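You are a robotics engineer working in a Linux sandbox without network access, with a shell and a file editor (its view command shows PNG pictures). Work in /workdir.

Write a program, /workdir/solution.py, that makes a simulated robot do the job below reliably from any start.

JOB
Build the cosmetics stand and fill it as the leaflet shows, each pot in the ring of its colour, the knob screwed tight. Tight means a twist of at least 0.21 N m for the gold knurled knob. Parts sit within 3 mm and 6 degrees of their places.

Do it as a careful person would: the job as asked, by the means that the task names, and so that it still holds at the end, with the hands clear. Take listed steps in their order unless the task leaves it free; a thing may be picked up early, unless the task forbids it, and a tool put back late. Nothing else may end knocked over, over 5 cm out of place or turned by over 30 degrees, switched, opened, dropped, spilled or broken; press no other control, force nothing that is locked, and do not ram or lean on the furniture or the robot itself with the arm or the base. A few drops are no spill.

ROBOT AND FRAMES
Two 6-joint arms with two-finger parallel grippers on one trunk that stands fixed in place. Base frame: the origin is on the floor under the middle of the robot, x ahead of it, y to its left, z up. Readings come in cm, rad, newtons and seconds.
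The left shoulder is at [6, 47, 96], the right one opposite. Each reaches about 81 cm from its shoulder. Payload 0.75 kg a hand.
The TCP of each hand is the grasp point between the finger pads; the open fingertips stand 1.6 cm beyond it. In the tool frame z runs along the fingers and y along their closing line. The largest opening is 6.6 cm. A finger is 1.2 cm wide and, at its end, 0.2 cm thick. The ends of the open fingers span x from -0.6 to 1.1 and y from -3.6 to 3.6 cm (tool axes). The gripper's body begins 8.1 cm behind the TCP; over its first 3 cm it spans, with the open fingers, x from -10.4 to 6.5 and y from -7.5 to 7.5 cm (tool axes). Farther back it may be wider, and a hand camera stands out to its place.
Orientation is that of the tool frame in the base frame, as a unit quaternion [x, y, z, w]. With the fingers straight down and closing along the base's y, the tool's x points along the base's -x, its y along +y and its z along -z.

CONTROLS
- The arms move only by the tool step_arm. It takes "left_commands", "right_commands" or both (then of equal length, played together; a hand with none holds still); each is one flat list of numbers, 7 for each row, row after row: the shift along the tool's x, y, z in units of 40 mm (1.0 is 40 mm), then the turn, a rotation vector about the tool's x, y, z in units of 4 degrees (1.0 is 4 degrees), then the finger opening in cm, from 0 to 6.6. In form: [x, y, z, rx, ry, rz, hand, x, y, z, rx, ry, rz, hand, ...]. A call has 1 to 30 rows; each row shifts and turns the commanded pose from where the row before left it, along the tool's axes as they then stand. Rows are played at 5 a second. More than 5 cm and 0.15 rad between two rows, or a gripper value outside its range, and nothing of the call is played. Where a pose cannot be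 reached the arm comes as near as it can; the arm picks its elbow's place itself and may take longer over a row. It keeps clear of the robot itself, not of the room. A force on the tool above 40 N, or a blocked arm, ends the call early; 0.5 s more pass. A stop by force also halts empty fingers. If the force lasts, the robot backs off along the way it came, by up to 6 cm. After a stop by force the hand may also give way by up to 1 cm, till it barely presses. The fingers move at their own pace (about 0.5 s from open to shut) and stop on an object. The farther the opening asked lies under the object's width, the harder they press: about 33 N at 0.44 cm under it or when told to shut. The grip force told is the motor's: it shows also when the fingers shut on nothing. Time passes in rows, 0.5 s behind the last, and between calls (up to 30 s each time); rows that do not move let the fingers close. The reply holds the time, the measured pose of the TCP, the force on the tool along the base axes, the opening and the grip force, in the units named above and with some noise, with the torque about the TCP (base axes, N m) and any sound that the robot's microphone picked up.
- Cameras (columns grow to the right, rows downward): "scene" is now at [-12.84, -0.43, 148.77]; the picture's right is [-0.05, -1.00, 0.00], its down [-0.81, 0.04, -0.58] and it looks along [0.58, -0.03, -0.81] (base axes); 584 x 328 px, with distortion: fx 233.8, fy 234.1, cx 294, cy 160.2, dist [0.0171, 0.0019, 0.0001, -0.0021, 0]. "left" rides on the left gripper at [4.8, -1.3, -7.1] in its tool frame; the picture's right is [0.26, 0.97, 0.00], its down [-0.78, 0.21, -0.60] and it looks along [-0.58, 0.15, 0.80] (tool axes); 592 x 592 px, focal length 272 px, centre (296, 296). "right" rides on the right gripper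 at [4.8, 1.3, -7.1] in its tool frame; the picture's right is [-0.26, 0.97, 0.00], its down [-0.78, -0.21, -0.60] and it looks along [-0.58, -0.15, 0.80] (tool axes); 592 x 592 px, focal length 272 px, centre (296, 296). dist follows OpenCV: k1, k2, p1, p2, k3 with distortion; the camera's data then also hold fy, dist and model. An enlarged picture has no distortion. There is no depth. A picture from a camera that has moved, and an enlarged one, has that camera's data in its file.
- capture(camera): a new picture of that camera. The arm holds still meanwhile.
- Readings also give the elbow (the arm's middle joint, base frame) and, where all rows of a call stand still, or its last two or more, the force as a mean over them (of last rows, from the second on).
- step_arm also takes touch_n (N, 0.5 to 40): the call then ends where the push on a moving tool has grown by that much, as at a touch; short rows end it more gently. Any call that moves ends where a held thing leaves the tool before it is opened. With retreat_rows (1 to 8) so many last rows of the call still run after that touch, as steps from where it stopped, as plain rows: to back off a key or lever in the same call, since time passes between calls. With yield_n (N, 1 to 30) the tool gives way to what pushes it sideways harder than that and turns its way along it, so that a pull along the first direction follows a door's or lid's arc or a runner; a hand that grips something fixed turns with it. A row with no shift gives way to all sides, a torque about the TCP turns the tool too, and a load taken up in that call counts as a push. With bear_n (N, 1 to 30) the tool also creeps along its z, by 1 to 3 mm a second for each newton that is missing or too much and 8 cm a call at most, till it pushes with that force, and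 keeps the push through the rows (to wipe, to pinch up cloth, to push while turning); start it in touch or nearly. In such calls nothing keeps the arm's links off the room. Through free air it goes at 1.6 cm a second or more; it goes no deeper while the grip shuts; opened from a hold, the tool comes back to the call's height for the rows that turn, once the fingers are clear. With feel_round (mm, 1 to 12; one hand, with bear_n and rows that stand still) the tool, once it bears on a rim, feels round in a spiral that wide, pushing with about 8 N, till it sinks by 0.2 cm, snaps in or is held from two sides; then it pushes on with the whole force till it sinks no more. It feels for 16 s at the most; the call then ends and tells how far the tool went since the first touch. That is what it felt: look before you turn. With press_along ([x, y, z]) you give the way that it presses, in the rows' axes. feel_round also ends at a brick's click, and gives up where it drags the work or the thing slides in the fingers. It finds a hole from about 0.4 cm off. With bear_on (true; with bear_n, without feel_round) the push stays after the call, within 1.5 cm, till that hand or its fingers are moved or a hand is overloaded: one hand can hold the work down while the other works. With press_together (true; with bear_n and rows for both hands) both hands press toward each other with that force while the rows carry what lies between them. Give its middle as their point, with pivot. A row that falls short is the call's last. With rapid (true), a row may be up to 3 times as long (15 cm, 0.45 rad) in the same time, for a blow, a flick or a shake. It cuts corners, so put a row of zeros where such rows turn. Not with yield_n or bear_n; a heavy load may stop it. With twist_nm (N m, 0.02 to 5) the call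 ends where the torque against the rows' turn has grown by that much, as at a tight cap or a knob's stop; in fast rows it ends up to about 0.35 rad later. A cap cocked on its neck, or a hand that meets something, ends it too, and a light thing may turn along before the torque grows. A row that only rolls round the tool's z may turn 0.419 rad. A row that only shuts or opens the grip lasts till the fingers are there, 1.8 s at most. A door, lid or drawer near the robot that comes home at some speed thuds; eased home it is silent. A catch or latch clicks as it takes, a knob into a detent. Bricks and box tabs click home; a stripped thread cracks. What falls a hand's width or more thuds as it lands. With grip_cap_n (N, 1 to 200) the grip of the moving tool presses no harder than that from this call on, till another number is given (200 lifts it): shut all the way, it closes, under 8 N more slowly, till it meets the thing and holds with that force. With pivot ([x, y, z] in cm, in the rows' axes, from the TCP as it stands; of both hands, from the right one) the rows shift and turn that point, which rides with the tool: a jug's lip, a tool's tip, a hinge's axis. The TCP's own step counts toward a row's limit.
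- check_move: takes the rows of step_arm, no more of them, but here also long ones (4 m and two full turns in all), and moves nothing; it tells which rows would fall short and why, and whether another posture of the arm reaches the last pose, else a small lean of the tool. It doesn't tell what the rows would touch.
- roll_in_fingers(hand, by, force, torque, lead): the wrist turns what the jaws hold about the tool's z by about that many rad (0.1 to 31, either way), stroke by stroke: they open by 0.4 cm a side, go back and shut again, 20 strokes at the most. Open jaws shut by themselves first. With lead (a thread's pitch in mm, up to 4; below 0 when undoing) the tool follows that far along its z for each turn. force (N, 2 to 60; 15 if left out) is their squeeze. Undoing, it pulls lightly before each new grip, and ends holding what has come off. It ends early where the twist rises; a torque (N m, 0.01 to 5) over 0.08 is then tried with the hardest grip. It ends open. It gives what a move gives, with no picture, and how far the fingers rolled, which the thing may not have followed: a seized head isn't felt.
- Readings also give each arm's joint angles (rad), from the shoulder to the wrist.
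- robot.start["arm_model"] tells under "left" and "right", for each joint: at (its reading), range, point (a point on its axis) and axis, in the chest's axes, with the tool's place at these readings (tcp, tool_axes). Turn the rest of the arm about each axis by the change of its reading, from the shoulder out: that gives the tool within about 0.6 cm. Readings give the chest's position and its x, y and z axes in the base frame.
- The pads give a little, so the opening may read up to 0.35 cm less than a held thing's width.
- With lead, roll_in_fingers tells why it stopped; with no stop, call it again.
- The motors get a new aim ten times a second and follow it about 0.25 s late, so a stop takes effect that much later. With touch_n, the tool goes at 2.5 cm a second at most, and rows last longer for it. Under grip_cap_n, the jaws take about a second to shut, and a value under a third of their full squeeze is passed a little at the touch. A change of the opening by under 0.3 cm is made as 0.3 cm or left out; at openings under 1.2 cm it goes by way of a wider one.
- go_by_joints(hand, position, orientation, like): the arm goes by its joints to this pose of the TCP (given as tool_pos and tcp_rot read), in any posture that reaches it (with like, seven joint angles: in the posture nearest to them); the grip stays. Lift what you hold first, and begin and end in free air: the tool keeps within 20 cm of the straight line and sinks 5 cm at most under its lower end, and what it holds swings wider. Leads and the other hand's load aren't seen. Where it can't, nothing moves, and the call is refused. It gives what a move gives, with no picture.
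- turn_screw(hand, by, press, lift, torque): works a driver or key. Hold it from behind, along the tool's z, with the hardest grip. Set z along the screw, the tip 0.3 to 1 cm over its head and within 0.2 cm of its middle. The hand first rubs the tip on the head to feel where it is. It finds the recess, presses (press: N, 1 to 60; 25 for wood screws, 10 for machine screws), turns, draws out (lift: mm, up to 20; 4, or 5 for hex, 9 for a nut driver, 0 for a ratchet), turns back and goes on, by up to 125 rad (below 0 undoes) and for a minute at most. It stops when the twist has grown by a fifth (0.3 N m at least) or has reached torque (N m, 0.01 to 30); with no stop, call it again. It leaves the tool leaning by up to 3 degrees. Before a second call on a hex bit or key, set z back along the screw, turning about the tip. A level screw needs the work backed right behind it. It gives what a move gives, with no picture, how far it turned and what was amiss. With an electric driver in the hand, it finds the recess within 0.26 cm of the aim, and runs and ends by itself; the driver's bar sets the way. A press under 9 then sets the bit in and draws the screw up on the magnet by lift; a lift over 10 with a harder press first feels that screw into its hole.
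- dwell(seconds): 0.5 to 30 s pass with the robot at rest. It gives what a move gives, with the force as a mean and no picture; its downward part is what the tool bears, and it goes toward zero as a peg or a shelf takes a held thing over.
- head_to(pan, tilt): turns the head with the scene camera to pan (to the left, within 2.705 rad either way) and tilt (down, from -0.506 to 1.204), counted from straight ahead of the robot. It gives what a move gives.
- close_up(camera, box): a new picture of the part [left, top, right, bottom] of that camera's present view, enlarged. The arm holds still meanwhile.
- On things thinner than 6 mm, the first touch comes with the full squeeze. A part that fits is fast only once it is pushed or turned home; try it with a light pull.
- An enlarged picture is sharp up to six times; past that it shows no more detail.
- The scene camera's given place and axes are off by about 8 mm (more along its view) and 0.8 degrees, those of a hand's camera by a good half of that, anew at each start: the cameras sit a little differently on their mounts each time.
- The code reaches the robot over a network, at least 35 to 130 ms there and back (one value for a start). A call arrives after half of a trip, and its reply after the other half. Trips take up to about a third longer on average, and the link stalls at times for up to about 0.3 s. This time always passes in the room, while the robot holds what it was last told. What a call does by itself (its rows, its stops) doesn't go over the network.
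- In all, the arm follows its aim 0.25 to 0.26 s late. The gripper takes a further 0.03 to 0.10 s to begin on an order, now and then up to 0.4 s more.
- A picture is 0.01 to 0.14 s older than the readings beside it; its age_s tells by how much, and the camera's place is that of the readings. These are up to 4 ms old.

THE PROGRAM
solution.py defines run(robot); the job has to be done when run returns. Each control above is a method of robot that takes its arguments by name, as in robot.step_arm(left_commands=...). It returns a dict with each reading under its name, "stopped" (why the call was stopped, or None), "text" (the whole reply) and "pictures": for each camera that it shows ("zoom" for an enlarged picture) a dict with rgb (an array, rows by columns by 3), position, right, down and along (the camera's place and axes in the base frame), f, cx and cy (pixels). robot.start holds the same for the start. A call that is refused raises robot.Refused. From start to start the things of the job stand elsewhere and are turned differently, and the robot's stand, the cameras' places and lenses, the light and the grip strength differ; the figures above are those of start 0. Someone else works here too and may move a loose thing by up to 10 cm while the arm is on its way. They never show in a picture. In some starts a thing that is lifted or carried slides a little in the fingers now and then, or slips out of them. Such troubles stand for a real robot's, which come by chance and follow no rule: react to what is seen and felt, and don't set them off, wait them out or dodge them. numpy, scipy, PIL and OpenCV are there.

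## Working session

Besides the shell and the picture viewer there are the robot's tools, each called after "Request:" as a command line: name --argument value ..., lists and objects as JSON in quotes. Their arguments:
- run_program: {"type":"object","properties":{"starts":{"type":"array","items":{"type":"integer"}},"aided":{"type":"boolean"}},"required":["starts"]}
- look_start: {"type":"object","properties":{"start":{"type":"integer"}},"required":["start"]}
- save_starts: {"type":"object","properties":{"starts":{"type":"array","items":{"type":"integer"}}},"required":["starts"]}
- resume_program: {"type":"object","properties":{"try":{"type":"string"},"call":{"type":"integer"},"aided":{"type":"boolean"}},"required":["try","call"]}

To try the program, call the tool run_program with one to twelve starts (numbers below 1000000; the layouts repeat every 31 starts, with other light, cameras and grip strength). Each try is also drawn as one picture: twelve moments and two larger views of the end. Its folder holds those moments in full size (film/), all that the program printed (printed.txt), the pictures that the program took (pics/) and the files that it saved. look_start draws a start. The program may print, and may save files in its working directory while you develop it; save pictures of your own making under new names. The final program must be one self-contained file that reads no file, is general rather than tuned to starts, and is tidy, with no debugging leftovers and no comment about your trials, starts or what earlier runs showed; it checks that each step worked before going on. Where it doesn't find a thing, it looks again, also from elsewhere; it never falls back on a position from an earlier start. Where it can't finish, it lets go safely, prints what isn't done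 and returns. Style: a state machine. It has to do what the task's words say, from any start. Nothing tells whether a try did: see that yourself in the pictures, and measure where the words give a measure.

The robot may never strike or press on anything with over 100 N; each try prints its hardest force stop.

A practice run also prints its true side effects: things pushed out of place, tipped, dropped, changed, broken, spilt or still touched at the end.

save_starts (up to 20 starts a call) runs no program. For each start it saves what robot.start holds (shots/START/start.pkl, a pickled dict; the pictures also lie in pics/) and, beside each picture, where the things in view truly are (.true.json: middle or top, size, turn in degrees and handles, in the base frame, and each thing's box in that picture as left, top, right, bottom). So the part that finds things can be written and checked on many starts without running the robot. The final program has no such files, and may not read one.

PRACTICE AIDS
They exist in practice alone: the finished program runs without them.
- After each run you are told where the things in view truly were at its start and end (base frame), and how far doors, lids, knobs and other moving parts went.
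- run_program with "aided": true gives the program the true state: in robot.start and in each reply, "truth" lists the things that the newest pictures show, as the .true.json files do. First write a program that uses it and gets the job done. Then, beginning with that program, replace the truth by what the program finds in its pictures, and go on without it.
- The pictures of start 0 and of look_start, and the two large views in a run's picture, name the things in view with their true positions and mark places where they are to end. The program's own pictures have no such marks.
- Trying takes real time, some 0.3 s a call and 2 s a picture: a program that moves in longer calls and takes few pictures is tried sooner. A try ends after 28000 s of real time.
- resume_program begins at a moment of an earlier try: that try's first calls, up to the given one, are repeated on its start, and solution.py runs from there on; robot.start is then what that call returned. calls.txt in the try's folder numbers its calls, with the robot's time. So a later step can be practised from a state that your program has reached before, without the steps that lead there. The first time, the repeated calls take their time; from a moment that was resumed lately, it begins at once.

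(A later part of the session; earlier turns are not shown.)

```bash
cd /workdir; cat src/f_world.py src/g_cal.py
```

```text
# ------------------------------------------------------------------ what stands where

MAT_COLOUR = np.array([0.367, 0.51, 0.467], np.float32)
COLOURS = {  # hue (degrees), saturation and brightness, in light that gives the mat its colour
    "white": ((-60, 300), (0.0, 0.13), 0.72),
    "pink": ((-30, 12), (0.09, 0.42), 0.35),
    "pale": ((-60, 50), (0.0, 0.42), 0.25),
    "red": ((-25, 16), (0.42, 1.0), 0.12),
    "gold": ((26, 100), (0.42, 1.0), 0.12),
    "yellow": ((36, 66), (0.40, 1.0), 0.2),
    "green": ((122, 160), (0.40, 1.0), 0.12),
    "blue": ((192, 236), (0.36, 1.0), 0.12),
    "purple": ((240, 295), (0.24, 1.0), 0.12),
}


def level_grid(xs, ys, z):
    return np.stack(np.broadcast_arrays(xs[:, None], ys[None], z), -1).astype(float)


@dataclass(eq=False)
class Thing:
    kind: Kind
    pose: np.ndarray = None     # None while it is not known
    seat: np.ndarray = None     # its pose in the foot's frame, once it is on the stand
    failures: Counter = field(default_factory=Counter)    # how often each grip has not worked


class World:
    """The room, the stand and the loose parts, as far as they have been seen."""

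    MAT_SHAPE, RACKS_SHAPE, RAILS_SHAPE = mat_shape(), racks_shape(), rails_shape()
    ROOM, PLATFORM = room_shapes(), platform_shape()
    LAYER = block((-26, -62, -9), (49, 62, 7.5))      # the room in which loose parts may stand

    def __init__(self):
        self.mat = None
        self.foot = Thing(FOOT)
        self.steps = [[Thing(kind) for kind in step] for step in LEAFLET]
        self.parts = sum(self.steps, [])
        self.rings = {}
        self.mirages = []     # kinds and poses that the scene camera has shown, and a closer look has not

    def with_foot_at(self, place):
        world = copy(self)
        world.foot = Thing(FOOT, place)
        return world

    def due(self):
        """The parts that the leaflet's first unfinished step still needs."""
        return next(filter(None, ([t for t in step if t.seat is None] for step in self.steps)), [])

    def seated(self, kind):
        return [t.seat for t in self.parts if t.kind is kind and t.seat is not None]

    def seats(self, kind):
        """The free seats for a part of this kind, in the foot's frame."""
        if kind in POTS:
            seats = [shift(*diagonal(self.rings[kind.colour], RING_CIRCLE), kind.level)]
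        elif kind is LIPSTICK:
            seats = [shift(*apply(self.seated(TRAY)[0], (*diagonal(k, SOCKET_CIRCLE), 0))[:2], kind.level) for k in range(4)]
        elif kind is DIVIDER:
            seats = []
            for turn in FOOT.turns:
                groove, lugs = apply(self.seated(COLUMN)[0] @ turn, (1.65, 0, 7)), apply(turn, (8.7, 0, 0))
                way = unit((lugs - groove) * (1, 1, 0))
                seats.append(pose(rot_z(bearing(way)), lugs - way * (8.7 - DIVIDER_MIDDLE) + UP * kind.level))
        else:
            seats = [shift(z=kind.level)]
        return [s for s in seats if all(norm((s - taken)[:3, 3]) > 1 for taken in self.seated(kind))]

    @property
    def loose(self):
        return [t for t in self.parts if t.seat is None]

    @property
    def strays(self):
        """The loose parts that have come to rest on the stand."""
        return [t for t in self.loose if t.pose is not None and norm((t.pose - self.foot.pose)[:2, 3]) < FOOT.radius - 1]

    @property
    def load(self):
        return len(self.parts) - len(self.loose)

    @property
    def is_light(self):
        """Whether the stand is still light enough for a shoulder to lift, if it is not too far out."""
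        return self.load <= 3

    def stand(self):
        """The foot and all that sits on it, in the foot's frame."""
        return [(FOOT.shape, np.eye(4))] + [(t.kind.shape, t.seat) for t in self.parts if t.seat is not None]

    def bodies(self, thing):
        """The shapes that move with a thing, in its frame."""
        return self.stand() if thing is self.foot else [(thing.kind.shape, np.eye(4))]

    def paints(self, thing):
        """Colours, and the points of a thing that have them, in its frame."""
        rings = [(colour, ring_points(k)) for colour, k in self.rings.items() if thing is self.foot]
        return rings + [(colour, apply(m, points)) for shape, m in self.bodies(thing) for colour, points in shape.paints]

    def things(self, without=()):
        """Shapes and poses of the stand and the loose parts."""
        found = [(t.kind.shape, t.pose) for t in self.loose if t.pose is not None and t not in without]
        if self.foot.pose is not None and self.foot not in without:
            found += [(shape, self.foot.pose @ seat) for shape, seat in self.stand()]
        return found

    def fixtures(self):
        """The racks and the rails; these lie squarely under the washer while it is on them."""
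        rails = self.mat @ shift(*RAILS)
        for thing in self.loose:
            if thing.kind is WASHER and thing.pose is not None and apart(rails, thing.pose)[0] < 0.8:
                rails = pose(rails[:3, :3], thing.pose[:3, 3])
        return [(self.RACKS_SHAPE, self.mat), (self.RAILS_SHAPE, rails)]

    def screens(self, without=()):
        """What may hide a thing in a picture."""
        return self.things(without) + self.fixtures() + [(self.PLATFORM, np.eye(4))]

    def solids(self, without=()):
        return self.screens(without) + [(shape, self.mat) for shape in (self.MAT_SHAPE, *self.ROOM)]

    def clutter(self, *without):
        """Points all over the loose parts, the racks and the rails."""
        corners = [apply(place, list(product(*box.T))) for shape, place in self.fixtures() for box in shape.boxes]
        return np.concatenate(corners + [apply(t.pose, t.kind.outline) for t in self.loose
                                         if t.pose is not None and t not in without])

    @staticmethod
    def clearance(balls, solids):
        """The least gap between some balls and some solids, counted up to 3 cm."""
        least, middle = 3.0, balls[:, :3].mean(0)
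        size = (np.linalg.norm(balls[:, :3] - middle, axis=1) + balls[:, 3]).max()
        for shape, place in solids:
            back = inverse(place)
            if box_distance(apply(back, middle)[None], shape.bounds[None])[0, 0] < size + least:
                least = min(least, (shape.distance(apply(back, balls[:, :3]), balls[:, 3] + least) - balls[:, 3]).min())
        return least

    def off_mat(self, point):
        """How far a point lies outside the mat (below 0 inside), and the way out."""
        local = apply(inverse(self.mat), point)[:2]
        over = np.abs(local) - MAT_HALF
        way = over.clip(0) if over.max() > 0 else (over == over.max()) * 1.0
        return norm(over.clip(0)) + min(over.max(), 0), self.mat[:3, :2] @ unit(way * np.sign(local))

    def rests(self, kind, view, pixel, lying):
        """Poses in which a part could rest with its coloured patch at this pixel."""
        patch = UP * kind.patch[0]

        def seen_at(rot, base):
            return pose(rot, view.ground(pixel, base + (rot @ patch)[2]) - rot @ patch)

        if lying:
            off = self.off_mat(view.ground(pixel, MAT + kind.radius))[0]
            return [seen_at(rot_z(a) @ rot_y(np.pi / 2), z + kind.radius)
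                    for z, fits in ((MAT, off < 2), (TABLE, off > -1)) if fits for a in np.arange(12) * np.pi / 6]
        off, way = self.off_mat(seen_at(np.eye(3), MAT)[:3, 3])
        levels = [(np.eye(3), z) for z, fits in ((MAT, off < 2), (TABLE, off > kind.radius - 3)) if fits]
        if kind.radius > 1.4 and -2 < off < kind.radius + 1:
            lean = np.arcsin(min((MAT - TABLE) / (kind.radius + max(off, 0)), 0.34))
            levels.append((rot_of(np.cross(UP, way) * lean), TABLE + kind.radius * np.sin(lean)))
        yaws = yaw_of(self.mat) + np.arange(0, 360 / (kind.folds or 360), 30) * DEG
        return [seen_at(rot @ rot_z(a), z) for rot, z in levels for a in yaws]

    def holders(self, kind):
        """The poses in which racks and rails hold parts of this kind."""
        return [self.mat @ shift(*at) for at in {DIVIDER: RACKS, WASHER: [RAILS]}.get(kind, [])]

    def unsteady(self, kind, place):
        """How far a standing part is from a pose in which mat or table would bear it."""
        if lean_of(place) > 5 * DEG:
            return 0.0
        off = self.off_mat(place[:3, 3])[0]
        return max(0.0, off if place[2, 3] > (MAT + TABLE) / 2 else kind.radius - off)

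    def crowded(self, kind, place):
        """Whether a part at this place would stand in a thing that is known."""
        core = apply(place, [UP * kind.height * share for share in (0.15, 0.5, 0.85)])
        for other in self.loose:
            if other.pose is not None:
                gap = norm(apply(other.pose, UP * other.kind.height / 2) - core[1])
                if gap < max(0.7 * (kind.half_width + other.kind.half_width), 1.5):
                    return True
        return any(shape.distance(apply(inverse(m), core), 2).min() < max(min(kind.half_width, 2) - 0.7, -0.1)
                   for shape, m in self.things())


def find_mat(view):
    """The mat's pose as this view shows it, or None."""
    xs, ys = np.arange(10, 90, 0.5), np.arange(-70, 70, 0.5)
    red, green, _ = np.moveaxis(view.sample(view.tone, level_grid(xs, ys, MAT)), 2, 0)
    greenness = cv2.blur((green - red) / (green + red + 40), (MAT_HALF[::-1] * 4).astype(int).tolist())
    row, column = np.unravel_index(greenness.argmax(), greenness.shape)
    fit = Fitter([view], [(World.MAT_SHAPE, np.eye(4))]).find(shift(xs[row], ys[column], MAT), spread(1.5, 0.8, 0.8, 2))
    return fit.pose if fit.match > 0.35 else None


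class Finder:
    """Looks for parts in one view: by their colour first, then by their edges."""

    CELL = 0.25
    SURE, CERTAIN = 0.66, 0.76

    def __init__(self, world, view, screens=(), mirages=()):
        self.world, self.view, self.screens, self.mirages = world, view, list(screens), mirages
        smooth = cv2.GaussianBlur(view.rgb, (0, 0), 1.0).astype(np.float32)
        on_mat = view.sample(smooth, apply(world.mat, level_grid(np.arange(-14, 15), np.arange(-38, 39), 0)))
        on_mat = on_mat[on_mat.min(2) > 0]
        mat = np.median(on_mat, 0) if len(on_mat) else MAT_COLOUR * 200
        gain = MAT_COLOUR / mat
        self.hsv = cv2.cvtColor(np.minimum(smooth * gain, 255 * gain.min()), cv2.COLOR_RGB2HSV)
        self.hsv[..., 0] = (self.hsv[..., 0] + 60) % 360 - 60
        self.masks = {}

    def mask(self, colour):
        if colour not in self.masks:
            hue, saturation, brightness = COLOURS[colour]
            inside = cv2.inRange(self.hsv, (hue[0], saturation[0], brightness), (hue[1], saturation[1], 99))
            self.masks[colour] = cv2.dilate(inside, None).astype(np.float32) / 255
        return self.masks[colour]

    def blobs(self, kind):
        """Pixels at which the part's colour shows in about the right size, the likeliest first."""
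        height, radius = kind.patch
        grid = level_grid(np.arange(-26, 24, self.CELL), np.arange(-60, 60, self.CELL), height)
        points = apply(self.world.mat, grid)
        top = self.view.sample(self.mask(kind.colour), points)
        taken = np.zeros(self.hsv.shape[:2], np.uint8)
        for shape, place in self.world.things():
            pixels, depth = self.view.project(apply(place, shape.marks[shape.marks[:, 2] < 8, :3]))
            if depth.min() > 1:
                cv2.fillConvexPoly(taken, cv2.convexHull(pixels.astype(np.int32)), 1)
        size = 0.55 * radius / self.CELL
        score = cv2.GaussianBlur(top, (0, 0), size) - cv2.GaussianBlur(top, (0, 0), 2 * size)
        on_leaflet = (grid[..., 0] + height > 19) & (np.abs(grid[..., 1] + 6) < 30)
        score[on_leaflet | (self.view.sample(taken, points) > 0)] *= 0.25
        for _ in range(24):
            row, column = np.unravel_index(score.argmax(), score.shape)
            if score[row, column] < 0.02:
                return
            cv2.circle(score, (int(column), int(row)), int((radius + 0.8) / self.CELL), 0, -1)
            yield self.view.project(points[row, column])[0]

    def coloured(self, thing, place, reach=0.0):
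        """The share of the part's painted faces that show their colours, at the best pose within reach; and that pose."""
        moves = np.arange(-reach, reach + 0.01, self.CELL)
        moves = level_grid(moves, moves, 0).reshape(-1, 3)
        colours, points = zip(*self.world.paints(thing))
        colours, points = np.repeat(colours, [len(p) for p in points]), apply(place, np.concatenate(points))
        facing = ~hidden(points, self.view.eye, [(shape, place @ m) for shape, m in self.world.bodies(thing)], Shape.SKIN)
        shown = facing & ~hidden(points, self.view.eye, self.world.screens([thing]) + self.screens, 0)
        score = np.zeros(len(moves))
        for colour in set(colours[shown]):
            score += self.view.sample(self.mask(colour), points[shown & (colours == colour)] + moves[:, None]).sum(1)
        score = score / max(shown.sum(), 0.6 * facing.sum(), 1) - 0.01 * np.linalg.norm(moves, axis=1)
        return score.max(), shift(*moves[score.argmax()]) @ place

    def fitter(self, thing):
        return Fitter([self.view], self.world.bodies(thing), self.world.screens([thing]) + self.screens, thing.kind.middle)

    def ring_colours(self):
        """For each colour, the number of the foot's ring that has it."""
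        rings = apply(self.world.foot.pose, [ring_points(k) for k in range(4)])
        shares = {pot.colour: self.view.sample(self.mask(pot.colour), rings).mean(1) for pot in POTS}
        order = max(permutations(range(4)), key=lambda ks: sum(share[k] for share, k in zip(shares.values(), ks)))
        return dict(zip(shares, order))

    def guesses(self, thing, lying):
        """Poses worth a closer look, the likeliest first."""
        kind, found = thing.kind, []
        for rank, pixel in enumerate(self.blobs(kind)):
            for place in self.world.rests(kind, self.view, pixel, lying):
                if not self.world.crowded(kind, place):
                    share, place = self.coloured(thing, place, 1.5)
                    if share > 0.4:
                        found.append((0.03 * rank - share, place))
            if len(found) > 30:
                break
        held = [place for place in self.world.holders(kind) if not self.world.crowded(kind, place)]
        return held + [place for _, place in sorted(found, key=lambda f: f[0])[:18]]

    def confirm(self, thing, least):
        """The pose of a part that was known, or None if the view shows that it has gone."""
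        fit = self.fitter(thing).find(thing.pose, spread(0.3, 0.05, 0.5, 2), 1)
        if fit.count < 15:
            return thing.pose
        if fit.match * min(1.0, 0.3 + self.coloured(thing, fit.pose)[0]) < 0.9 * least:
            return None
        return thing.pose if apart(thing.pose, fit.pose)[0] < 0.7 else fit.pose

    def stand(self, least):
        """The stand's pose: the known one if the view agrees with it, else the best one round about, or None."""
        foot, known, fitter = self.world.foot, self.world.foot.pose, self.fitter(self.world.foot)
        fit = fitter.find(known, spread(0.6, 0.2, 0.3, 5))
        if fit.match < self.SURE:
            pan = Fitter([self.view], [(pan_shape(), np.eye(4))], fitter.others)
            spot = best_of(pan.find(shift(x, y) @ known, spread(1.2, 0.2, 0.3, 0), 1)
                           for x, y in product(range(-12, 13, 3), repeat=2))
            fit = best_of([fit] + [fitter.find(place @ turn, spread(0.6, 0.2, 0.3, 6), 1)
                                   for place in (known, spot.pose) for turn in TURNS[:6]])
        if fit.match < least:
            return None
        places = FOOT.turned_like(fit.pose, known) @ FOOT.turns
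        place = places[np.argmax([self.coloured(foot, place)[0] for place in places] + np.array([0.03, 0, 0, 0]))]
        distance, angle = apart(known, place)
        return known if distance < 0.9 and angle < 5 * DEG else upright(place, MAT)

    def is_mirage(self, kind, place):
        return any(other is kind and norm((place - seen)[:3, 3]) < 1.2 and place[:3, 2] @ seen[:3, 2] > 0.9
                   for other, seen in self.mirages)

    def find(self, thing, least):
        """The pose of a part that is missing, if some place matches it by at least this much."""
        kind, fitter, best, found = thing.kind, self.fitter(thing), least, None
        for lying in (False, True)[:1 + kind.can_lie]:
            if best > self.SURE:
                break
            for guess in self.guesses(thing, lying):
                slack = 3.0 if lean_of(guess) > 0.05 else 0.4
                fit = fitter.find(guess, spread(0.4 + 0.1 * kind.radius, 0.08 * slack, slack,
                                                12 if kind.folds or lying else 0), 2)
                score = fit.match * min(1.0, 0.1 + self.coloured(thing, fit.pose)[0])
                score -= 0.2 * min(self.world.unsteady(kind, fit.pose), 1.0) + 0.05 * lying
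                self.log.append((kind.name, lying, round(score, 2), round(fit.match, 2), fit.pose))
                if score > best and not self.world.crowded(kind, fit.pose) and not self.is_mirage(kind, fit.pose):
                    best, found = score, fit.pose
                if best > self.CERTAIN:
                    break
        return found

    log = []


# ------------------------------------------------------------------ calibration

class Calibration:
    """Finds from views of the stand's foot how an arm differs from its readings.

    The unknowns are the offsets of the six joints, the seat of the camera and the seat of the shoulder.
    """

    SPREAD = np.r_[np.array([1.5, 1, 1, 3, 3, 3]) * DEG, [0.5] * 3, [0.5 * DEG] * 3, [1.0] * 3, [0.7 * DEG] * 3]
    NOISE = np.r_[[0.02] * 3, [0.05 * DEG] * 3]
    MIDDLE = UP * 2

    def __init__(self, arm, foot):
        self.arm, self.foot, self.sightings, self.errors = arm, foot, [], np.zeros(18)

    def camera(self, read_joints, errors):
        tool = nudged(self.arm.read.tool(read_joints + errors[:6]), errors[12:], self.arm.read.base[:3, 3])
        return tool @ pose(rot_of(errors[9:12]), errors[6:9]) @ self.arm.mount

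    def viewpoints(self, is_free, count):
        """Free postures whose views of the foot together tell the most."""
        arm, rng, middle, options = self.arm, np.random.default_rng(0), apply(self.foot, self.MIDDLE), []
        for _ in range(8000):
            ray = -rot_z(rng.uniform(0, 2 * np.pi)) @ rot_y(rng.uniform(0.1, 1.0))[:, 2]
            turn = turn_onto(UP, ray) @ rot_z(rng.uniform(0, 2 * np.pi)) @ rot_y(rng.uniform(0, 0.4))
            camera = pose(turn @ rot_z(rng.uniform(0, 2 * np.pi)), middle - ray * rng.uniform(27, 44))
            tool = camera @ inverse(arm.mount)
            q = arm.posture(tool)
            if arm.reaches(tool, 2.0) and np.abs(q[[3, 5]]).max() < 2 and is_free(q):
                effects = np.array([step_between(camera, self.camera(q, e / 100), middle) * 100 / self.NOISE
                                    for e in np.diag(self.SPREAD)])
                options.append((q, effects @ effects.T))
            if len(options) == 120:
                break
        known, chosen = np.eye(18), []
        while options and len(chosen) < count:
            q, gain = options.pop(np.argmax([np.linalg.slogdet(known + gain)[1] for _, gain in options]))
            known = known + gain
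            chosen.append(q)
        return chosen

    def misses(self, errors):
        return np.array([step_between(self.foot, self.camera(q, errors) @ seen, apply(self.foot, self.MIDDLE))
                         for q, seen in self.sightings]) / self.NOISE

    def add(self, view, foot):
        """Takes in the foot's pose as the arm's latest view gave it, and puts the arm right."""
        self.sightings.append((self.arm.read.posture(self.arm.read_pose), inverse(view.pose) @ foot))
        self.errors = errors = least_squares(lambda e: np.r_[self.misses(e).ravel(), e / self.SPREAD], self.errors,
                                             x_scale=self.SPREAD, loss="soft_l1", f_scale=1.5).x
        self.arm.offsets, self.arm.mount_error = errors[:6], pose(rot_of(errors[9:12]), errors[6:9])
        self.arm.base = nudged(self.arm.read.base, errors[12:], self.arm.read.base[:3, 3])

    def agreeing(self):
        """The number of views that the result explains."""
        return int((np.abs(self.misses(self.errors)).max(1) < 6).sum()) if self.sightings else 0
```

```bash
cd /workdir; cat src/h_plan.py
```

```text
# ------------------------------------------------------------------ planning

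@dataclass(eq=False)
class Visit:
    """How an arm takes a part up from a pose, or leaves it there."""
    arm: Arm
    grip: Grip
    place: np.ndarray     # the part's pose, turned about its axis to suit the grip
    rise: float           # the loaded hand goes this far straight up from there, or comes down by it
    back: np.ndarray      # the empty hand goes this way from there, or comes by it
    opening: float
    cost: float

    @property
    def tool(self):
        return self.place @ self.grip.tool

    @property
    def near(self):
        return shift(*self.back) @ self.tool

    @property
    def above(self):
        return shift(z=self.rise) @ self.tool


@dataclass(eq=False)
class Move:
    """A thing's way from one pose to another in one grip: onto the stand, or else onto the mat."""
    thing: Thing
    pick: Visit
    put: Visit
    onto_stand: bool

    @property
    def cost(self):
        return self.pick.grip.cost + 2 * self.thing.failures[self.pick.grip] + self.pick.cost + self.put.cost


def cheapest(options):
    return min(filter(None, options), key=lambda option: option.cost, default=None)


def line(tool, move, spacing=2.0):
    """Poses along a straight shift."""
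    return np.array([shift(*part) @ tool for part in np.linspace(0 * move, move, int(norm(move) / spacing) + 2)])


class Planner:
    """Finds grips, moves and routes in the world as it is known."""

    LEAST_GAP, GOOD_GAP, ROUTE_GAP, STAND_GAP = 0.2, 0.75, 1.5, 3.0
    APPROACH, GATE, LIFT = 7.0, 2.2, 4.0

    def __init__(self, world, arms, picks=None):
        self.world, self.arms, self.picks = world, arms, {} if picks is None else picks

    def solids(self, arm, *without):
        parked = [(Shape(other.bulk(other.park, Arm.OPEN)), np.eye(4)) for other in self.arms if other is not arm]
        return self.world.solids(without) + parked

    @staticmethod
    def gap(arm, postures, opening, solids, load=()):
        return World.clearance(np.concatenate([arm.bulk(q, opening, load) for q in postures]), solids)

    @staticmethod
    def strain(arm, tools):
        """How awkward each tool pose is: far out, with a twisted wrist or with one finger under the other."""
        q, span = arm.posture(tools), np.linalg.norm(arm.wrist(tools), axis=-1)
        cost = 0.2 * (span - 54).clip(0) + np.abs(q) @ (0, 0, 0, 0.5, 0, 0.3) + 10 * np.abs(tools[..., 2, 1])
        return np.where(arm.reaches(tools, 0.5), cost, np.inf)

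    def way_in(self, arm, grip, place, rise, solids, body, loaded):
        """The best way for the empty hand to a part (its body) and away, given the gap that the loaded hand has."""
        tool, options = place @ grip.tool, []
        for back, room in product((-tool[:3, 2], UP), (1.6, 0.8)):
            opening, tools = min(grip.width + room, Arm.OPEN), line(tool, back * self.APPROACH)
            if arm.reaches(tools).all():
                gap = min(loaded, self.gap(arm, arm.posture(tools), opening, solids + body))
                if gap > self.LEAST_GAP:
                    cost = 4 * max(self.GOOD_GAP - gap, 0)
                    options.append(Visit(arm, grip, place, rise, back * self.APPROACH, opening, cost))
                if gap > min(self.GOOD_GAP, loaded - 0.02):
                    break
        return cheapest(options)

    def visit(self, arm, thing, grip, place, rise):
        """The best way for an arm to hold a part at a place with this grip, or None."""
        places, best, solids = place @ thing.kind.turns, None, self.solids(arm, thing)
        tools = places @ grip.tool
        strains = np.maximum(self.strain(arm, tools), self.strain(arm, shift(z=rise) @ tools))
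        for k in np.argsort(strains):
            if strains[k] >= (best.cost - 0.2 if best else np.inf):
                break
            loaded = self.gap(arm, arm.posture(line(tools[k], UP * rise)), grip.width, solids)
            if loaded > self.LEAST_GAP:
                option = self.way_in(arm, grip, places[k], rise, solids, [(thing.kind.shape, places[k])], loaded)
                if option:
                    option.cost += strains[k]
                    best = cheapest([best, option])
        return best

    def pick(self, arm, thing, grip):
        if (arm, thing, grip) not in self.picks:
            clear = MAT + thing.kind.guides[0].top + self.GATE - thing.pose[2, 3]
            rise = max(clear, self.LIFT) if thing in self.world.strays else self.LIFT
            self.picks[arm, thing, grip] = self.visit(arm, thing, grip, thing.pose, rise)
        return self.picks[arm, thing, grip]

    def put(self, arm, thing, grip, seat):
        """The best way to a seat on the stand; the knob needs an upright tool to be turned."""
        if thing.kind is KNOB and lean_of(grip.tool) < 172 * DEG:
            return None
        place = shift(z=thing.kind.drop) @ self.world.foot.pose @ seat
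        return self.visit(arm, thing, grip, place, thing.kind.depth - thing.kind.drop + self.GATE)

    def move(self, thing, put, onto_stand):
        """The best move of a thing, given what finds the way to its goal for an arm and a grip."""
        best = None
        for grip, arm in product(thing.kind.grips, self.arms):
            if not best or grip.cost < best.cost - 1:
                pick = self.pick(arm, thing, grip)
                goal = pick and put(arm, grip)
                if goal:
                    best = cheapest([best, Move(thing, pick, goal, onto_stand)])
        return best

    def onto_stand(self, things):
        """For each free seat that can be served, the best move of one of the things to it."""
        moves = []
        for kind in dict.fromkeys(thing.kind for thing in things):
            alike = [thing for thing in things if thing.kind is kind]
            for seat in self.world.seats(kind):
                put = cache(lambda arm, grip: self.put(arm, alike[0], grip, seat))
                moves.append(cheapest(self.move(thing, put, True) for thing in alike))
        return list(filter(None, moves))

    # ---- moving the stand

    def distances(self, spots):
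        return np.array([np.linalg.norm((spots - arm.base[:3, 3])[:, :2], axis=1) for arm in self.arms])

    def room(self, spots, *without):
        """How much room the stand would have all round at these places."""
        return np.linalg.norm((spots[:, None] - self.world.clutter(*without))[..., :2], axis=2).min(1) - FOOT.radius

    def open_spots(self, *without):
        """The places to which the stand can go straight, and what speaks against each."""
        here, world = self.world.foot.pose[:3, 3], self.world
        grid = level_grid(np.arange(-9, 7.6, 1.5), np.arange(-30, 30.1, 1.5), 0).reshape(-1, 3)
        spots = np.r_[[here], apply(world.mat, grid)]
        points = (world.clutter(*without) - here)[:, :2]
        ways = (spots - here)[:, None, :2]
        along = ((points * ways).sum(2) / ((ways ** 2).sum(2) + 1e-9)).clip(0, 1)
        gaps = np.linalg.norm(points - along[..., None] * ways, axis=2)
        spots = spots[(gaps > np.minimum(FOOT.radius + 1.5, np.linalg.norm(points, axis=1) - 0.05)).all(1)]
        return spots, 0.05 * np.linalg.norm(spots - here, axis=1) - self.room(spots, *without).clip(max=self.STAND_GAP)

    def stand_spots(self, *without):
        """Of the open places for the stand: the best for both arms, and the best for each."""
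        spots, toll = self.open_spots(*without)
        far = self.distances(spots)
        return [spots[np.argmin(cost + toll)] for cost in (far.max(0).clip(56), *np.abs(far - 48.5))]

    def side_spots(self):
        """The open places that lie nearest to some points all round the stand."""
        spots, toll = self.open_spots()
        around = self.world.foot.pose[:3, 3] + [turn[:3, 0] * radius for turn in TURNS[::3] for radius in (4, 9)]
        return [spots[np.argmin(np.linalg.norm(spots - point, axis=1) + toll)] for point in around]

    def roomy_spot(self):
        """A place close to the stand's own at which it has room all round, and stays well on the mat."""
        moves = level_grid(np.arange(-1.2, 1.3, 0.6), np.arange(-1.2, 1.3, 0.6), 0).reshape(-1, 3)
        spots = self.world.foot.pose[:3, 3] + moves
        over_edge = np.array([self.world.off_mat(spot)[0] + 6 for spot in spots]).clip(0)
        return spots[np.argmin(0.4 * np.linalg.norm(moves, axis=1) + over_edge - self.room(spots).clip(max=self.STAND_GAP))]

    def stand_move(self, options, rise):
        """The first free one of some moves of the stand, each an arm, a grip and the places along the way."""
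        foot = self.world.foot
        for arm, grip, places in [] if self.world.strays else options:
            room, solids = self.room(places[:, :3, 3]), self.solids(arm, foot)
            if room.min() > min(1.2, room[0] - 0.1):
                loaded = self.gap(arm, arm.posture(places @ grip.tool), grip.width, solids)
                ends = [self.way_in(arm, grip, place, rise, solids, self.world.with_foot_at(
                    place @ inverse(places[0]) @ foot.pose).things(self.world.loose), loaded) for place in places[[0, -1]]]
                if all(ends):
                    return Move(foot, *ends, False)
        return None

    def haul(self, goal, lifters=()):
        """A move of the stand by its post; an arm that is not a lifter carries it by its waist and its wrist alone."""
        ends, options = np.array([self.world.foot.pose, goal]), []
        rise, spare = (3.4, 0.5) if self.world.is_light else (1.9, 2.5)
        turns = np.array([spin(a * DEG) for a in range(0, 360, 4)])
        for grip, arm in product(FOOT.grips, self.arms):
            tools = shift(z=rise) @ ends[:, None] @ turns @ grip.tool
            stretch = 0.0 if arm in lifters else np.ptp(np.linalg.norm(arm.wrist(tools), axis=-1), axis=0)
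            cost = grip.cost + 2 * self.world.foot.failures[grip] + self.strain(arm, tools).max(0) + 2 * stretch
            cost[(stretch > 0.6) | ~arm.reaches(tools, spare).all(0)] = np.inf
            for k in np.argsort(cost)[:3]:
                if cost[k] < np.inf:
                    path = np.array([arm.arc(*tools[:, k], share) for share in np.linspace(0, 1, 11)])
                    q = arm.posture(path)
                    if arm.reaches(path, 0.5).all() and np.abs(np.diff(q, axis=0)).max() < 0.8 and q[:, 4].min() > 0.5:
                        options.append((cost[k], arm, grip, shift(z=-rise) @ path @ inverse(grip.tool)))
        return self.stand_move((option[1:] for option in sorted(options, key=lambda option: option[0])), rise)

    def swings(self, goal):
        """The poses on the way to a goal to which a turn of one arm's waist brings the stand."""
        here = self.world.foot.pose[:3, 3]
        for share, arm in product((1, 0.6), self.arms):
            waist = arm.base[:3, 3]
            spot = waist + rot_z(share * (bearing(goal[:3, 3] - waist) - bearing(here - waist))) @ (here - waist)
            if norm(spot - goal[:3, 3]) < norm(here - goal[:3, 3]) - 1:
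                yield pose(goal[:3, :3], spot)

    def push(self, goal):
        """A move of the stand by a push on its rim."""
        here = self.world.foot.pose
        way = (goal - here)[:3, 3]
        path = line(here @ spin(bearing(way) - yaw_of(here)), way)
        options = [(grip.cost + 2 * self.world.foot.failures[grip] + self.strain(arm, path @ grip.tool).max(),
                    arm, grip, path) for grip, arm in product(PUSHES, self.arms)]
        return self.stand_move((option[1:] for option in sorted(options, key=lambda option: option[0])
                                if option[0] < np.inf), 0)

    def toward(self, goal):
        """A move of the stand to a pose, or else part of the way there; a heavy stand is first turned, then pushed."""
        here = self.world.foot.pose
        goals = [blend(here, goal, share) for share in (1, 0.8, 0.65, 0.5, 0.4, 0.3)]
        if self.world.is_light:
            far = self.distances(here[None, :3, 3])[:, 0]
            lifters = [arm for arm, distance in zip(self.arms, far) if distance < 70 - 2.5 * self.world.load]
            moves = chain((self.haul(goal, lifters) for goal in chain(goals, self.swings(goal))),
                          (self.haul(goal, self.arms) for goal in goals if len(lifters) < 2))
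        elif apart(here, goal)[1] > 0.1:
            moves = (self.haul(pose(goal[:3, :3], spot)) for goal, spot in product(goals, (self.roomy_spot(), here[:3, 3])))
        else:
            moves = map(self.push, goals)
        return next(filter(None, moves), None)

    def gain(self, *without):
        """How much nearer to the farther arm the stand could come, if some things were not in its way."""
        now, then = self.distances(np.array([self.world.foot.pose[:3, 3], self.stand_spots(*without)[0]])).max(0)
        return now - then

    def forward(self, things):
        """Moves that bring the stand to where both arms reach it best, or clear its way there."""
        world = self.world
        if self.gain() > 2.5:
            yield self.toward(pose(world.foot.pose[:3, :3], self.stand_spots()[0]))
        if self.gain(*world.loose) > 2.5:
            spot = self.stand_spots(*world.loose)[0]
            blocking = [t for t in world.loose if t.pose is not None and t.kind not in (DIVIDER, WASHER)
                        and norm((t.pose[:3, 3] - spot)[:2]) < FOOT.radius + 1.5 + t.kind.radius]
            yield cheapest(self.onto_stand([thing for thing in things if thing in blocking]))
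            for thing in blocking if world.seated(COLUMN) else []:
                yield self.aside(thing, lambda then: norm(thing.pose[:3, 3] - spot) > FOOT.radius + 4 + thing.kind.radius)

    def other_stand(self, worth, spots, turns=(0,)):
        """A move of the stand toward the pose that is worth the most to a planner that sees it there, if anything."""
        here, options = self.world.foot.pose, []
        places = [(spot, turns, 0.3) for spot in np.unique(spots, axis=0) if norm(spot - here[:3, 3]) > 2]
        for spot, angles, toll in [(self.roomy_spot(), list(filter(None, turns)), 0.0)] + places:
            picks = {}
            for turn in angles:
                goal = pose(rot_z(turn) @ here[:3, :3], spot)
                value = worth(Planner(self.world.with_foot_at(goal), self.arms, picks))
                if value > 0:
                    options.append((0.3 * abs(turn) + 0.01 * apart(here, goal)[0] + toll - value, goal))
        return next(filter(None, (self.toward(goal) for _, goal in sorted(options, key=lambda option: option[0]))), None)

    # ---- setting a part down elsewhere

    def rests(self, thing, may_lie):
        """Free poses on the mat or before it, well within an arm's reach: upright, or lying with the top not toward that arm."""
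        world, kind = self.world, thing.kind
        size = max(kind.radius, kind.height / 2 * may_lie)
        edge = MAT_HALF - max(kind.radius, kind.height / 2) - 1
        grid = level_grid(np.linspace(-edge[0], edge[0], 9), np.linspace(-edge[1], edge[1], 25), 0)
        if size < 2.2:
            grid = np.r_[grid, grid[:1] * (0, 1, 0) + (-MAT_HALF[0] - 3.3, 0, TABLE - MAT)]
        spots = apply(world.mat, grid.reshape(-1, 3))
        room = np.linalg.norm((spots[:, None] - world.clutter(thing))[..., :2], axis=2).min(1)
        room = np.minimum(room, world.PLATFORM.distance(spots) - 3)
        room = np.minimum(room, np.linalg.norm(spots - world.foot.pose[:3, 3], axis=1) - FOOT.radius) - size
        far, upright, lying = self.distances(spots), [], []
        for arm, distance in zip(self.arms, far):
            for cost in (np.abs(distance - 48), np.maximum(distance + 12, far.max(0)), np.abs(distance - 38)):
                cost = np.where(room > 2.5, cost - 2 * room.clip(max=7), np.inf)
                for _ in range(2):
                    k = cost.argmin()
                    if cost[k] < np.inf:
                        upright += [pose(rot_z(a), spots[k]) for a in ([0, 0.5, 1.0] if kind.folds else [0])]
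                        for a in bearing(spots[k] - arm.base[:3, 3]) + np.array([0, 1.3, -1.3]):
                            rot = rot_z(a) @ rot_y(np.pi / 2)
                            lying.append(pose(rot, spots[k] + UP * kind.radius - rot @ UP * kind.height / 2))
                    cost[np.linalg.norm(spots - spots[k], axis=1) < 6] = np.inf
        return upright + (lying if may_lie and kind.can_lie else [])

    def aside(self, thing, helps, may_lie=True):
        """A move of a thing to a place on the mat from which it helps, as judged by a planner that sees it there."""
        start = thing.pose
        for rest in self.rests(thing, may_lie and lean_of(thing.pose) > 1):
            move = self.move(thing, lambda arm, grip: self.visit(arm, thing, grip, rest, self.LIFT), False)
            if move:
                thing.pose = rest
                helped = helps(Planner(self.world, self.arms))
                thing.pose = start
                if helped:
                    return move
        return None

    def stand_up(self, thing):
        return self.aside(thing, lambda then: then.can_pick(thing), False)

    def from_hand(self, move, grip, may_seat):
        """A new goal for a part that is held in this grip: a seat if it may have one, or else a place on the mat."""
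        world, thing, arm = self.world, move.thing, move.pick.arm
        seats = world.seats(thing.kind) if may_seat and thing in world.due() else []
        options = [(put, True) for put in [cheapest(self.put(arm, thing, grip, seat) for seat in seats)]]
        rests = chain([] if thing.kind.can_lie else [move.pick.place], self.rests(thing, True), [move.pick.place])
        for put, onto_stand in chain(options, ((self.visit(arm, thing, grip, r, self.LIFT), False) for r in rests)):
            if put and self.route(arm, arm.joints, arm.posture(put.above), grip.width, thing, inverse(grip.tool)):
                return Move(thing, move.pick, put, onto_stand)
        return None

    # ---- what to do next

    def can_pick(self, thing):
        return any(self.pick(arm, thing, grip) for grip, arm in product(thing.kind.grips, self.arms))

    def can_put(self, thing):
        return any(self.put(arm, thing, grip, seat)
                   for seat, grip, arm in product(self.world.seats(thing.kind), thing.kind.grips[:4], self.arms))

    def merit(self, things):
        return sum(1 - 0.08 * move.cost for move in self.onto_stand(things))

    def next_moves(self, things):
        """Moves that bring one of the things nearer to its seat, the better ones first; None for those that fail."""
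        if self.world.is_light:
            yield from self.forward(things)
        yield from sorted(self.onto_stand(things), key=lambda move: move.cost)
        free, spots = [thing for thing in things if self.can_pick(thing)], self.stand_spots()
        standing = [thing for thing in free if lean_of(thing.pose) < 1]
        turns = np.arange(-180, 181, 30).clip(-170, 170) * DEG if things[0].kind.folds or things[0].kind in (*POTS, LIPSTICK) else [0]
        if standing:
            yield self.other_stand(lambda then: then.merit(standing), spots, turns)
        for thing in free:
            if thing not in standing:
                yield self.stand_up(thing)
                yield self.aside(thing, lambda then: then.onto_stand([thing]) or then.stand_up(thing))
            if self.can_put(thing):
                yield self.aside(thing, lambda then: then.onto_stand([thing]))
            else:
                yield self.other_stand(lambda then: then.can_put(thing), spots, turns)
        for thing in things:
            others = [t for t in self.world.loose if t is not thing and t.pose is not None]
            for other in sorted(others, key=lambda t: apart(t.pose, thing.pose)[0])[:3]:
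                yield self.aside(other, lambda then: then.can_pick(thing) and thing not in free or then.onto_stand([thing]))
        yield self.other_stand(lambda then: sum(map(then.can_pick, things)) - len(free) + then.merit(things), self.side_spots())

    # ---- routes

    def route(self, arm, start, goal, opening, thing=None, hold=None):
        """Postures that take an arm, with a thing that it may hold, up from its place, over the parts and down again."""
        solids = self.solids(arm, thing)
        above = solids + [(World.LAYER, self.world.mat)]
        load = np.insert(apply(hold, thing.kind.outline), 3, 0.2, axis=1) if thing else ()

        def length(*postures):
            return np.linalg.norm(np.diff(postures, axis=0) * (60, 60, 40, 20, 25, 15), axis=1).sum()

        def gap(a, b, among):
            return self.gap(arm, np.linspace(a, b, int(length(a, b) / 2.5) + 2), opening, among, load)

        def ways_up(q, shifts):
            tool, least, found = arm.tool(q), min(gap(q, q, solids) - 0.2, self.ROUTE_GAP), []
            for move in shifts:
                raised = shift(*rot_z(q[0]) @ move) @ tool
                p = arm.posture(raised)
                if (not any(move) or arm.reaches(raised)) and gap(p, p, above) > self.ROUTE_GAP:
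                    found.append((p, cache(lambda p=p: gap(q, p, solids) > least)))
            return found

        for shifts in (((0, -3, -8), (0,), (0, 4, 8, 13, 19, 26)), ((0, -5, -14), (-8, 0, 8), (0, 7, 15))):
            ends = product(ways_up(start, product(*shifts)), ways_up(goal, product(*shifts)))
            routes = [([start, a, *via, b, goal], free_a, free_b)
                      for (a, free_a), (b, free_b) in ends for via in ([], [arm.park])]
            for postures, free_a, free_b in sorted(routes, key=lambda route: length(*route[0])):
                over = zip(postures[1:-2], postures[2:-1])
                if free_a() and free_b() and all(gap(a, b, above) > self.ROUTE_GAP for a, b in over):
                    return [b for a, b in zip(postures, postures[1:]) if length(a, b) > 0.1] or [goal]
        return None

    def has_routes(self, move):
        """Whether the arm finds its ways to a move's start, and on from there."""
        pick, put, arm = move.pick, move.put, move.pick.arm
        near, lifted, gate = arm.posture(np.array([pick.near, pick.above, put.above]))
        return bool(self.route(arm, arm.park, near, pick.opening) and (
            move.thing is self.world.foot
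            or self.route(arm, lifted, gate, pick.grip.width, move.thing, inverse(pick.grip.tool))))

    def next_move(self, things):
        return next((move for move in self.next_moves(things) if move and self.has_routes(move)), None)
```

```bash
cd /workdir; sed -n 1,340p src/i_job.py
```

```text
# ------------------------------------------------------------------ the job

class State(Enum):
    STOW = auto()
    LOCATE = auto()
    CALIBRATE = auto()
    SURVEY = auto()
    SEARCH = auto()
    CHOOSE = auto()
    HAUL = auto()
    PUSH = auto()
    PICK = auto()
    CARRY = auto()
    LINE_UP = auto()
    INSERT = auto()
    REPLAN = auto()
    SET_DOWN = auto()
    SCREW = auto()
    TIGHTEN = auto()
    RELEASE = auto()
    RECOVER = auto()
    GIVE_UP = auto()
    FINISH = auto()


class Job:
    """The state machine: each state is the method of its name, and returns the next state."""

    SEEN = 0.45           # the least share of a thing's edges that a picture has to show
    TIGHT = 0.21          # the twist in N m that the knob has to take
    PATIENCE = 12         # troubles and moves that may pass with no part getting onto the stand
    SEARCH_ORDER = [TRAY, DISH, DIVIDER, *POTS, LIPSTICK, COLUMN, SPACER, WASHER, KNOB]

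    def __init__(self, robot):
        self.robot, self.world = robot, World()
        self.arms = [Arm(robot, side, robot.start["chest position"]) for side in ("left", "right")]
        self.head = None
        self.calibrated = False
        self.move = None          # the move that is under way
        self.hold = None          # the pose of its thing in the tool's frame, while it is held
        self.way_out = None       # a tool pose straight toward which the working arm gets clear
        self.attempts = 0         # how often the held part has stuck
        self.failed = None        # the state in which the last trouble came
        self.setbacks = 0

    def run(self, state=State.STOW):
        while state:
            if self.setbacks > self.PATIENCE + 5:
                state = State.GIVE_UP
            try:
                state = getattr(self, state.name.lower())()
            except Trouble as trouble:
                print(f"{state.name.lower()}: {trouble}")
                self.failed, self.setbacks = state, self.setbacks + 1
                state = None if state is State.GIVE_UP else State.RECOVER
        missing = Counter(thing.kind.name for thing in self.world.loose)
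        print("not done: " + ", ".join(f"{count} x {name}" for name, count in missing.items()) if missing else "done")

    @property
    def planner(self):
        return Planner(self.world, self.arms)

    @property
    def arm(self):
        return self.move.pick.arm

    @property
    def thing(self):
        return self.move.thing

    @property
    def held(self):
        """The pose of the thing in the hand."""
        return self.arm.pose @ self.hold

    def go(self, arm, posture):
        """Takes an arm, with what it holds, on a free way to a posture."""
        if self.hold is not None and arm is self.arm:
            route = self.planner.route(arm, arm.joints, posture, arm.width, self.thing, self.hold)
        else:
            route = self.planner.route(arm, arm.joints, posture, max(arm.opening, arm.width))
        if not route:
            raise Trouble(f"there is no free way for the {arm.side} arm")
        arm.travel(route)

    def park(self, keep=None):
        for arm in self.arms:
            if arm is not keep and np.abs(arm.joints - arm.park).max() > 0.15:
                self.go(arm, arm.park)

    # ---- getting to know the place

    def stow(self):
        for arm in self.arms:
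            arm.stow()
            arm.find_mount()
        return State.LOCATE

    def overview(self):
        corners = np.array(list(product((19, 80), (-56, 60), (74, 82))))
        return self.head.look(corners, 3, 2)

    def locate(self):
        self.head = Head(self.robot, pan=0.1 * (0, 1, -1)[self.setbacks % 3])
        world, view = self.world, self.overview()
        world.foot.pose, world.mat = None, find_mat(view)
        if world.mat is None:
            raise Trouble("the mat is not to be seen")
        foot = Finder(world, view).find(world.foot, self.SEEN)
        if foot is None:
            raise Trouble("the stand's foot is not to be seen")
        world.foot.pose = upright(foot, MAT)
        fit = Fitter([view], world.stand(), middle=UP * 2).find(world.foot.pose, spread(1.5, 1.0, 1.0, 2), 5)
        self.head.correction = world.foot.pose @ inverse(fit.pose)
        view.pose = self.head.correction @ view.pose
        guess = upright(self.head.correction @ world.mat, MAT)
        world.mat = Fitter([view], [(World.MAT_SHAPE, np.eye(4))]).find(guess, spread(1, 0, 0, 2)).pose
        world.rings = Finder(world, view).ring_colours()
        return State.CALIBRATE

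    def calibrate(self):
        world = self.world
        for arm in self.arms:
            calibration, solids = Calibration(arm, world.foot.pose), world.solids()

            def is_free(q):
                balls = arm.bulk(q, Arm.OPEN)
                return (balls[:-6, 2] - balls[:-6, 3]).min() > 100 and world.clearance(balls + (0, 0, 0, 2), solids) > 2.5

            postures = calibration.viewpoints(is_free, 11)
            wanted, spare = postures[:7], postures[7:]
            while wanted:
                q = wanted.pop(np.argmin([np.abs(p - arm.joints).max() for p in wanted]))
                direct = all(is_free(p) for p in np.linspace(arm.joints, q, 9)[1:-1])
                arm.travel([q] if direct else [arm.park, q])
                whole, screens = arm.look(), [arm.screen()]
                doubt = spread(2, 1.5, 3.5) if len(calibration.sightings) < 3 else spread(1, 1, 2)
                fit = Fitter([whole], world.stand(), screens, UP * 2).find(world.foot.pose, doubt, 5)
                near = arm.look(apply(fit.pose, FOOT.outline[FOOT.outline[:, 2] < 11]), 0.5)
                fit = Fitter([whole, near], world.stand(), screens, UP * 2).refine(fit.pose, fit.pose, spread(1, 1, 3))
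                if fit.match > 0.55:
                    calibration.add(near, fit.pose)
                if not wanted and spare and calibration.agreeing() < 6:
                    wanted.append(spare.pop(0))
            arm.travel([arm.park])
            if calibration.agreeing() < 4:
                raise Trouble(f"the {arm.side} hand's views of the foot do not agree")
        self.calibrated = True
        return State.SURVEY

    def survey(self):
        """Checks in a picture of the table that all is where it was, and looks for what is not."""
        world = self.world
        self.park()
        finder = Finder(world, self.overview(), mirages=world.mirages)
        stand = finder.stand(self.SEEN)
        if stand is None:
            raise Trouble("the stand is not to be seen")
        strays, moved = world.strays, stand @ inverse(world.foot.pose)
        world.foot.pose = stand
        for thing in world.loose:
            if self.holds(thing):
                thing.pose = self.held
            elif thing in strays:
                thing.pose = moved @ thing.pose
            elif thing.pose is not None:
                thing.pose = finder.confirm(thing, self.SEEN)
        self.find_missing(finder)
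        if self.hold is not None:
            return State.REPLAN
        if not world.due() or self.setbacks > self.PATIENCE:
            return State.FINISH
        return State.CHOOSE if self.ready() else State.SEARCH

    def holds(self, thing):
        return self.hold is not None and thing is self.thing

    def ready(self):
        """The parts that are due and whose places are known; those astray on the stand come first."""
        known = [thing for thing in self.world.due() if thing.pose is not None]
        return [thing for thing in known if thing in self.world.strays] or known

    def find_missing(self, finder):
        for thing in sorted(self.world.loose, key=lambda t: self.SEARCH_ORDER.index(t.kind)):
            if thing.pose is None:
                thing.pose = finder.find(thing, self.SEEN)

    def search(self):
        """Looks over the table with the hands' cameras till a part that is due shows."""
        for radius, arm in product((27, 47), self.arms):
            self.park(arm)
            for waist in np.array([-0.2, -0.65, -1.05]) * arm.hand:
                tool = arm.base @ spin(waist) @ pose(rot_y(np.pi - 0.3), (radius, 0, 8))
                if self.planner.route(arm, arm.joints, arm.posture(tool), Arm.OPEN):
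                    arm.opening = Arm.OPEN
                    self.go(arm, arm.posture(tool))
                    self.find_missing(Finder(self.world, arm.look(), [arm.screen()]))
                    if self.ready():
                        return State.CHOOSE
        self.setbacks += 3
        raise Trouble(f"the {self.world.due()[0].kind.name} is not to be seen")

    def doubt(self, thing):
        """Forgets where a part was seen."""
        self.world.mirages.append((thing.kind, thing.pose))
        thing.pose = None

    # ---- one move

    def choose(self):
        things = self.ready()
        self.move = self.planner.next_move(things)
        if not self.move:
            for thing in things:
                self.doubt(thing)
            raise Trouble(f"there is no way to move the {things[0].kind.name}")
        self.setbacks += not self.move.onto_stand
        self.attempts = 0
        self.park(self.arm)
        if self.thing is not self.world.foot:
            return State.PICK
        return State.PUSH if self.move.pick.grip in PUSHES else State.HAUL

    def sight_stand(self, arm, views, doubt):
        """Puts the stand's pose right by what a hand's camera shows."""
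        world = self.world
        others = world.screens([world.foot]) + [arm.screen()]
        fitter = Fitter(views, world.stand(), others, UP * 2)
        fit = fitter.find(world.foot.pose, doubt)
        if fit.count > 60:
            if fit.match < Finder.SURE:
                fit = best_of([fit, fitter.find(world.foot.pose, np.maximum(doubt, spread(0.8, 0.3, 1.2, 5)), 5)])
            if fit.match < self.SEEN + 0.1 * min(apart(world.foot.pose, fit.pose)[0] / 0.6, 1):
                raise Trouble("the stand is not where it was")
            world.foot.pose = fit.pose
        return fit

    def sight(self, arm, views, thing, guess, doubt):
        """A part's pose, near a guess, by what a hand's camera shows."""
        others = self.world.screens([thing]) + [arm.screen()]
        return Fitter(views, [(thing.kind.shape, np.eye(4))], others, thing.kind.middle).find(guess, doubt)

    def approach(self, visit):
        arm = visit.arm
        arm.opening = visit.opening
        self.go(arm, arm.posture(visit.near))
        self.way_out = visit.near

    def reach(self, visit):
        """Takes the hand from its way in to the thing."""
        arm, tool, way = visit.arm, visit.tool, -unit(visit.back)
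        arm.settle(np.eye(4), shift(*way * -3.5) @ tool, (0.2, 0.12, 0.3), way, rounds=4)
        for short, step in ((0.9, 1.0), (0.3, 0.35), (0.0, 0.35)):
            left = (tool - arm.pose)[:3, 3]
            if left @ way > short + 0.1:
                arm.glide(left - way * short, step=step)
        if apart(arm.pose, tool)[0] > 0.45:
            raise Trouble(f"the hand does not get to the {self.thing.kind.name}")

    def grasp(self, visit):
        arm = visit.arm
        self.reach(visit)
        arm.grip(0.0, grip_cap_n=self.thing.kind.squeeze)
        if not max(-0.45, Arm.EMPTY - visit.grip.width) < arm.width - visit.grip.width < 0.3:
            raise Trouble(f"the {self.thing.kind.name} is not well in the hand")
        self.hold = inverse(arm.pose) @ visit.place
        self.hold[1, 3] = inverse(visit.grip.tool)[1, 3]

    @property
    def has_slipped(self):
        return self.arm.width < max(Arm.EMPTY, 0.3 * self.move.pick.grip.width)

    def check_grip(self):
        if self.has_slipped:
            raise Trouble(f"the {self.thing.kind.name} has slipped out")

    def let_go(self, visit):
        arm = visit.arm
        arm.grip(visit.opening)
        back = arm.pose[:3, :3] @ visit.tool[:3, :3].T @ visit.back
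        self.hold, self.way_out = None, shift(*back) @ arm.pose
        arm.glide(UP * Arm.SLACK * 0.7, back)
        self.way_out = None

    def approach_stand(self):
        """Takes the hand near the stand, and returns the move's starting place in the foot's frame."""
        visit, foot = self.move.pick, self.world.foot
        known = inverse(foot.pose) @ visit.place
        self.approach(visit)
        self.sight_stand(self.arm, [self.arm.look()], spread(0.5, 0.1, 0.3, 2))
        visit.place = foot.pose @ known
        return known

    def push(self):
        """Slides the stand over the mat, with the shut fingers against its rim."""
        move, arm, foot = self.move, self.arm, self.world.foot
        self.approach_stand()
        arm.grip(0.0)
        self.reach(move.pick)
        start, way = foot.pose, (move.put.place - move.pick.place)[:3, 3] * (1, 1, 0)
        try:
            for tool in line(move.pick.tool, way + unit(way), 1.5)[1:]:
                arm.glide((tool - arm.pose)[:3, 3], step=0.5)
                if apart(arm.pose, tool)[0] > 3.5:
                    raise Trouble("the stand does not slide")
        finally:
            foot.pose = shift(*(arm.pose - move.pick.tool)[:3, 3] * (1, 1, 0)) @ start
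            arm.draw(-unit(way) * 1.5)
            self.way_out = None
            arm.draw(move.put.back)
        with suppress(Trouble):
            self.sight_stand(arm, [arm.look()], spread(1.5, 0.1, 0.3, 10))
        return State.SURVEY

    def haul(self):
        """Lifts the stand a little by its post, and sets it down elsewhere."""
        move, arm, foot = self.move, self.arm, self.world.foot
        known = self.approach_stand()
        self.grasp(move.pick)
        gripped = arm.pose
        arm.draw(UP * move.pick.rise, step=0.7)
        self.check_grip()
        foot.pose = move.put.place @ inverse(known)
        arm.steer(shift(*(arm.pose - gripped)[:3, 3]) @ move.put.place @ inverse(self.hold), step=0.8)
        self.bring_down(gripped[2, 3])
        foot.pose = upright(self.held @ inverse(known), MAT)
        self.let_go(move.put)
        with suppress(Trouble):
            self.sight_stand(arm, [arm.look()], spread(1.0, 0.1, 0.3, 8))
        return State.SURVEY

    def bring_down(self, height):
        """Lowers the hand to a height, or till its load stands."""
        arm = self.arm
        arm.glide(-UP * (0.5 * Arm.SLACK + max(arm.pose[2, 3] - height - 0.5, 0)), step=0.5)
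        for _ in range(8):
            before = arm.pose[2, 3]
            if before < height + 0.1:
```

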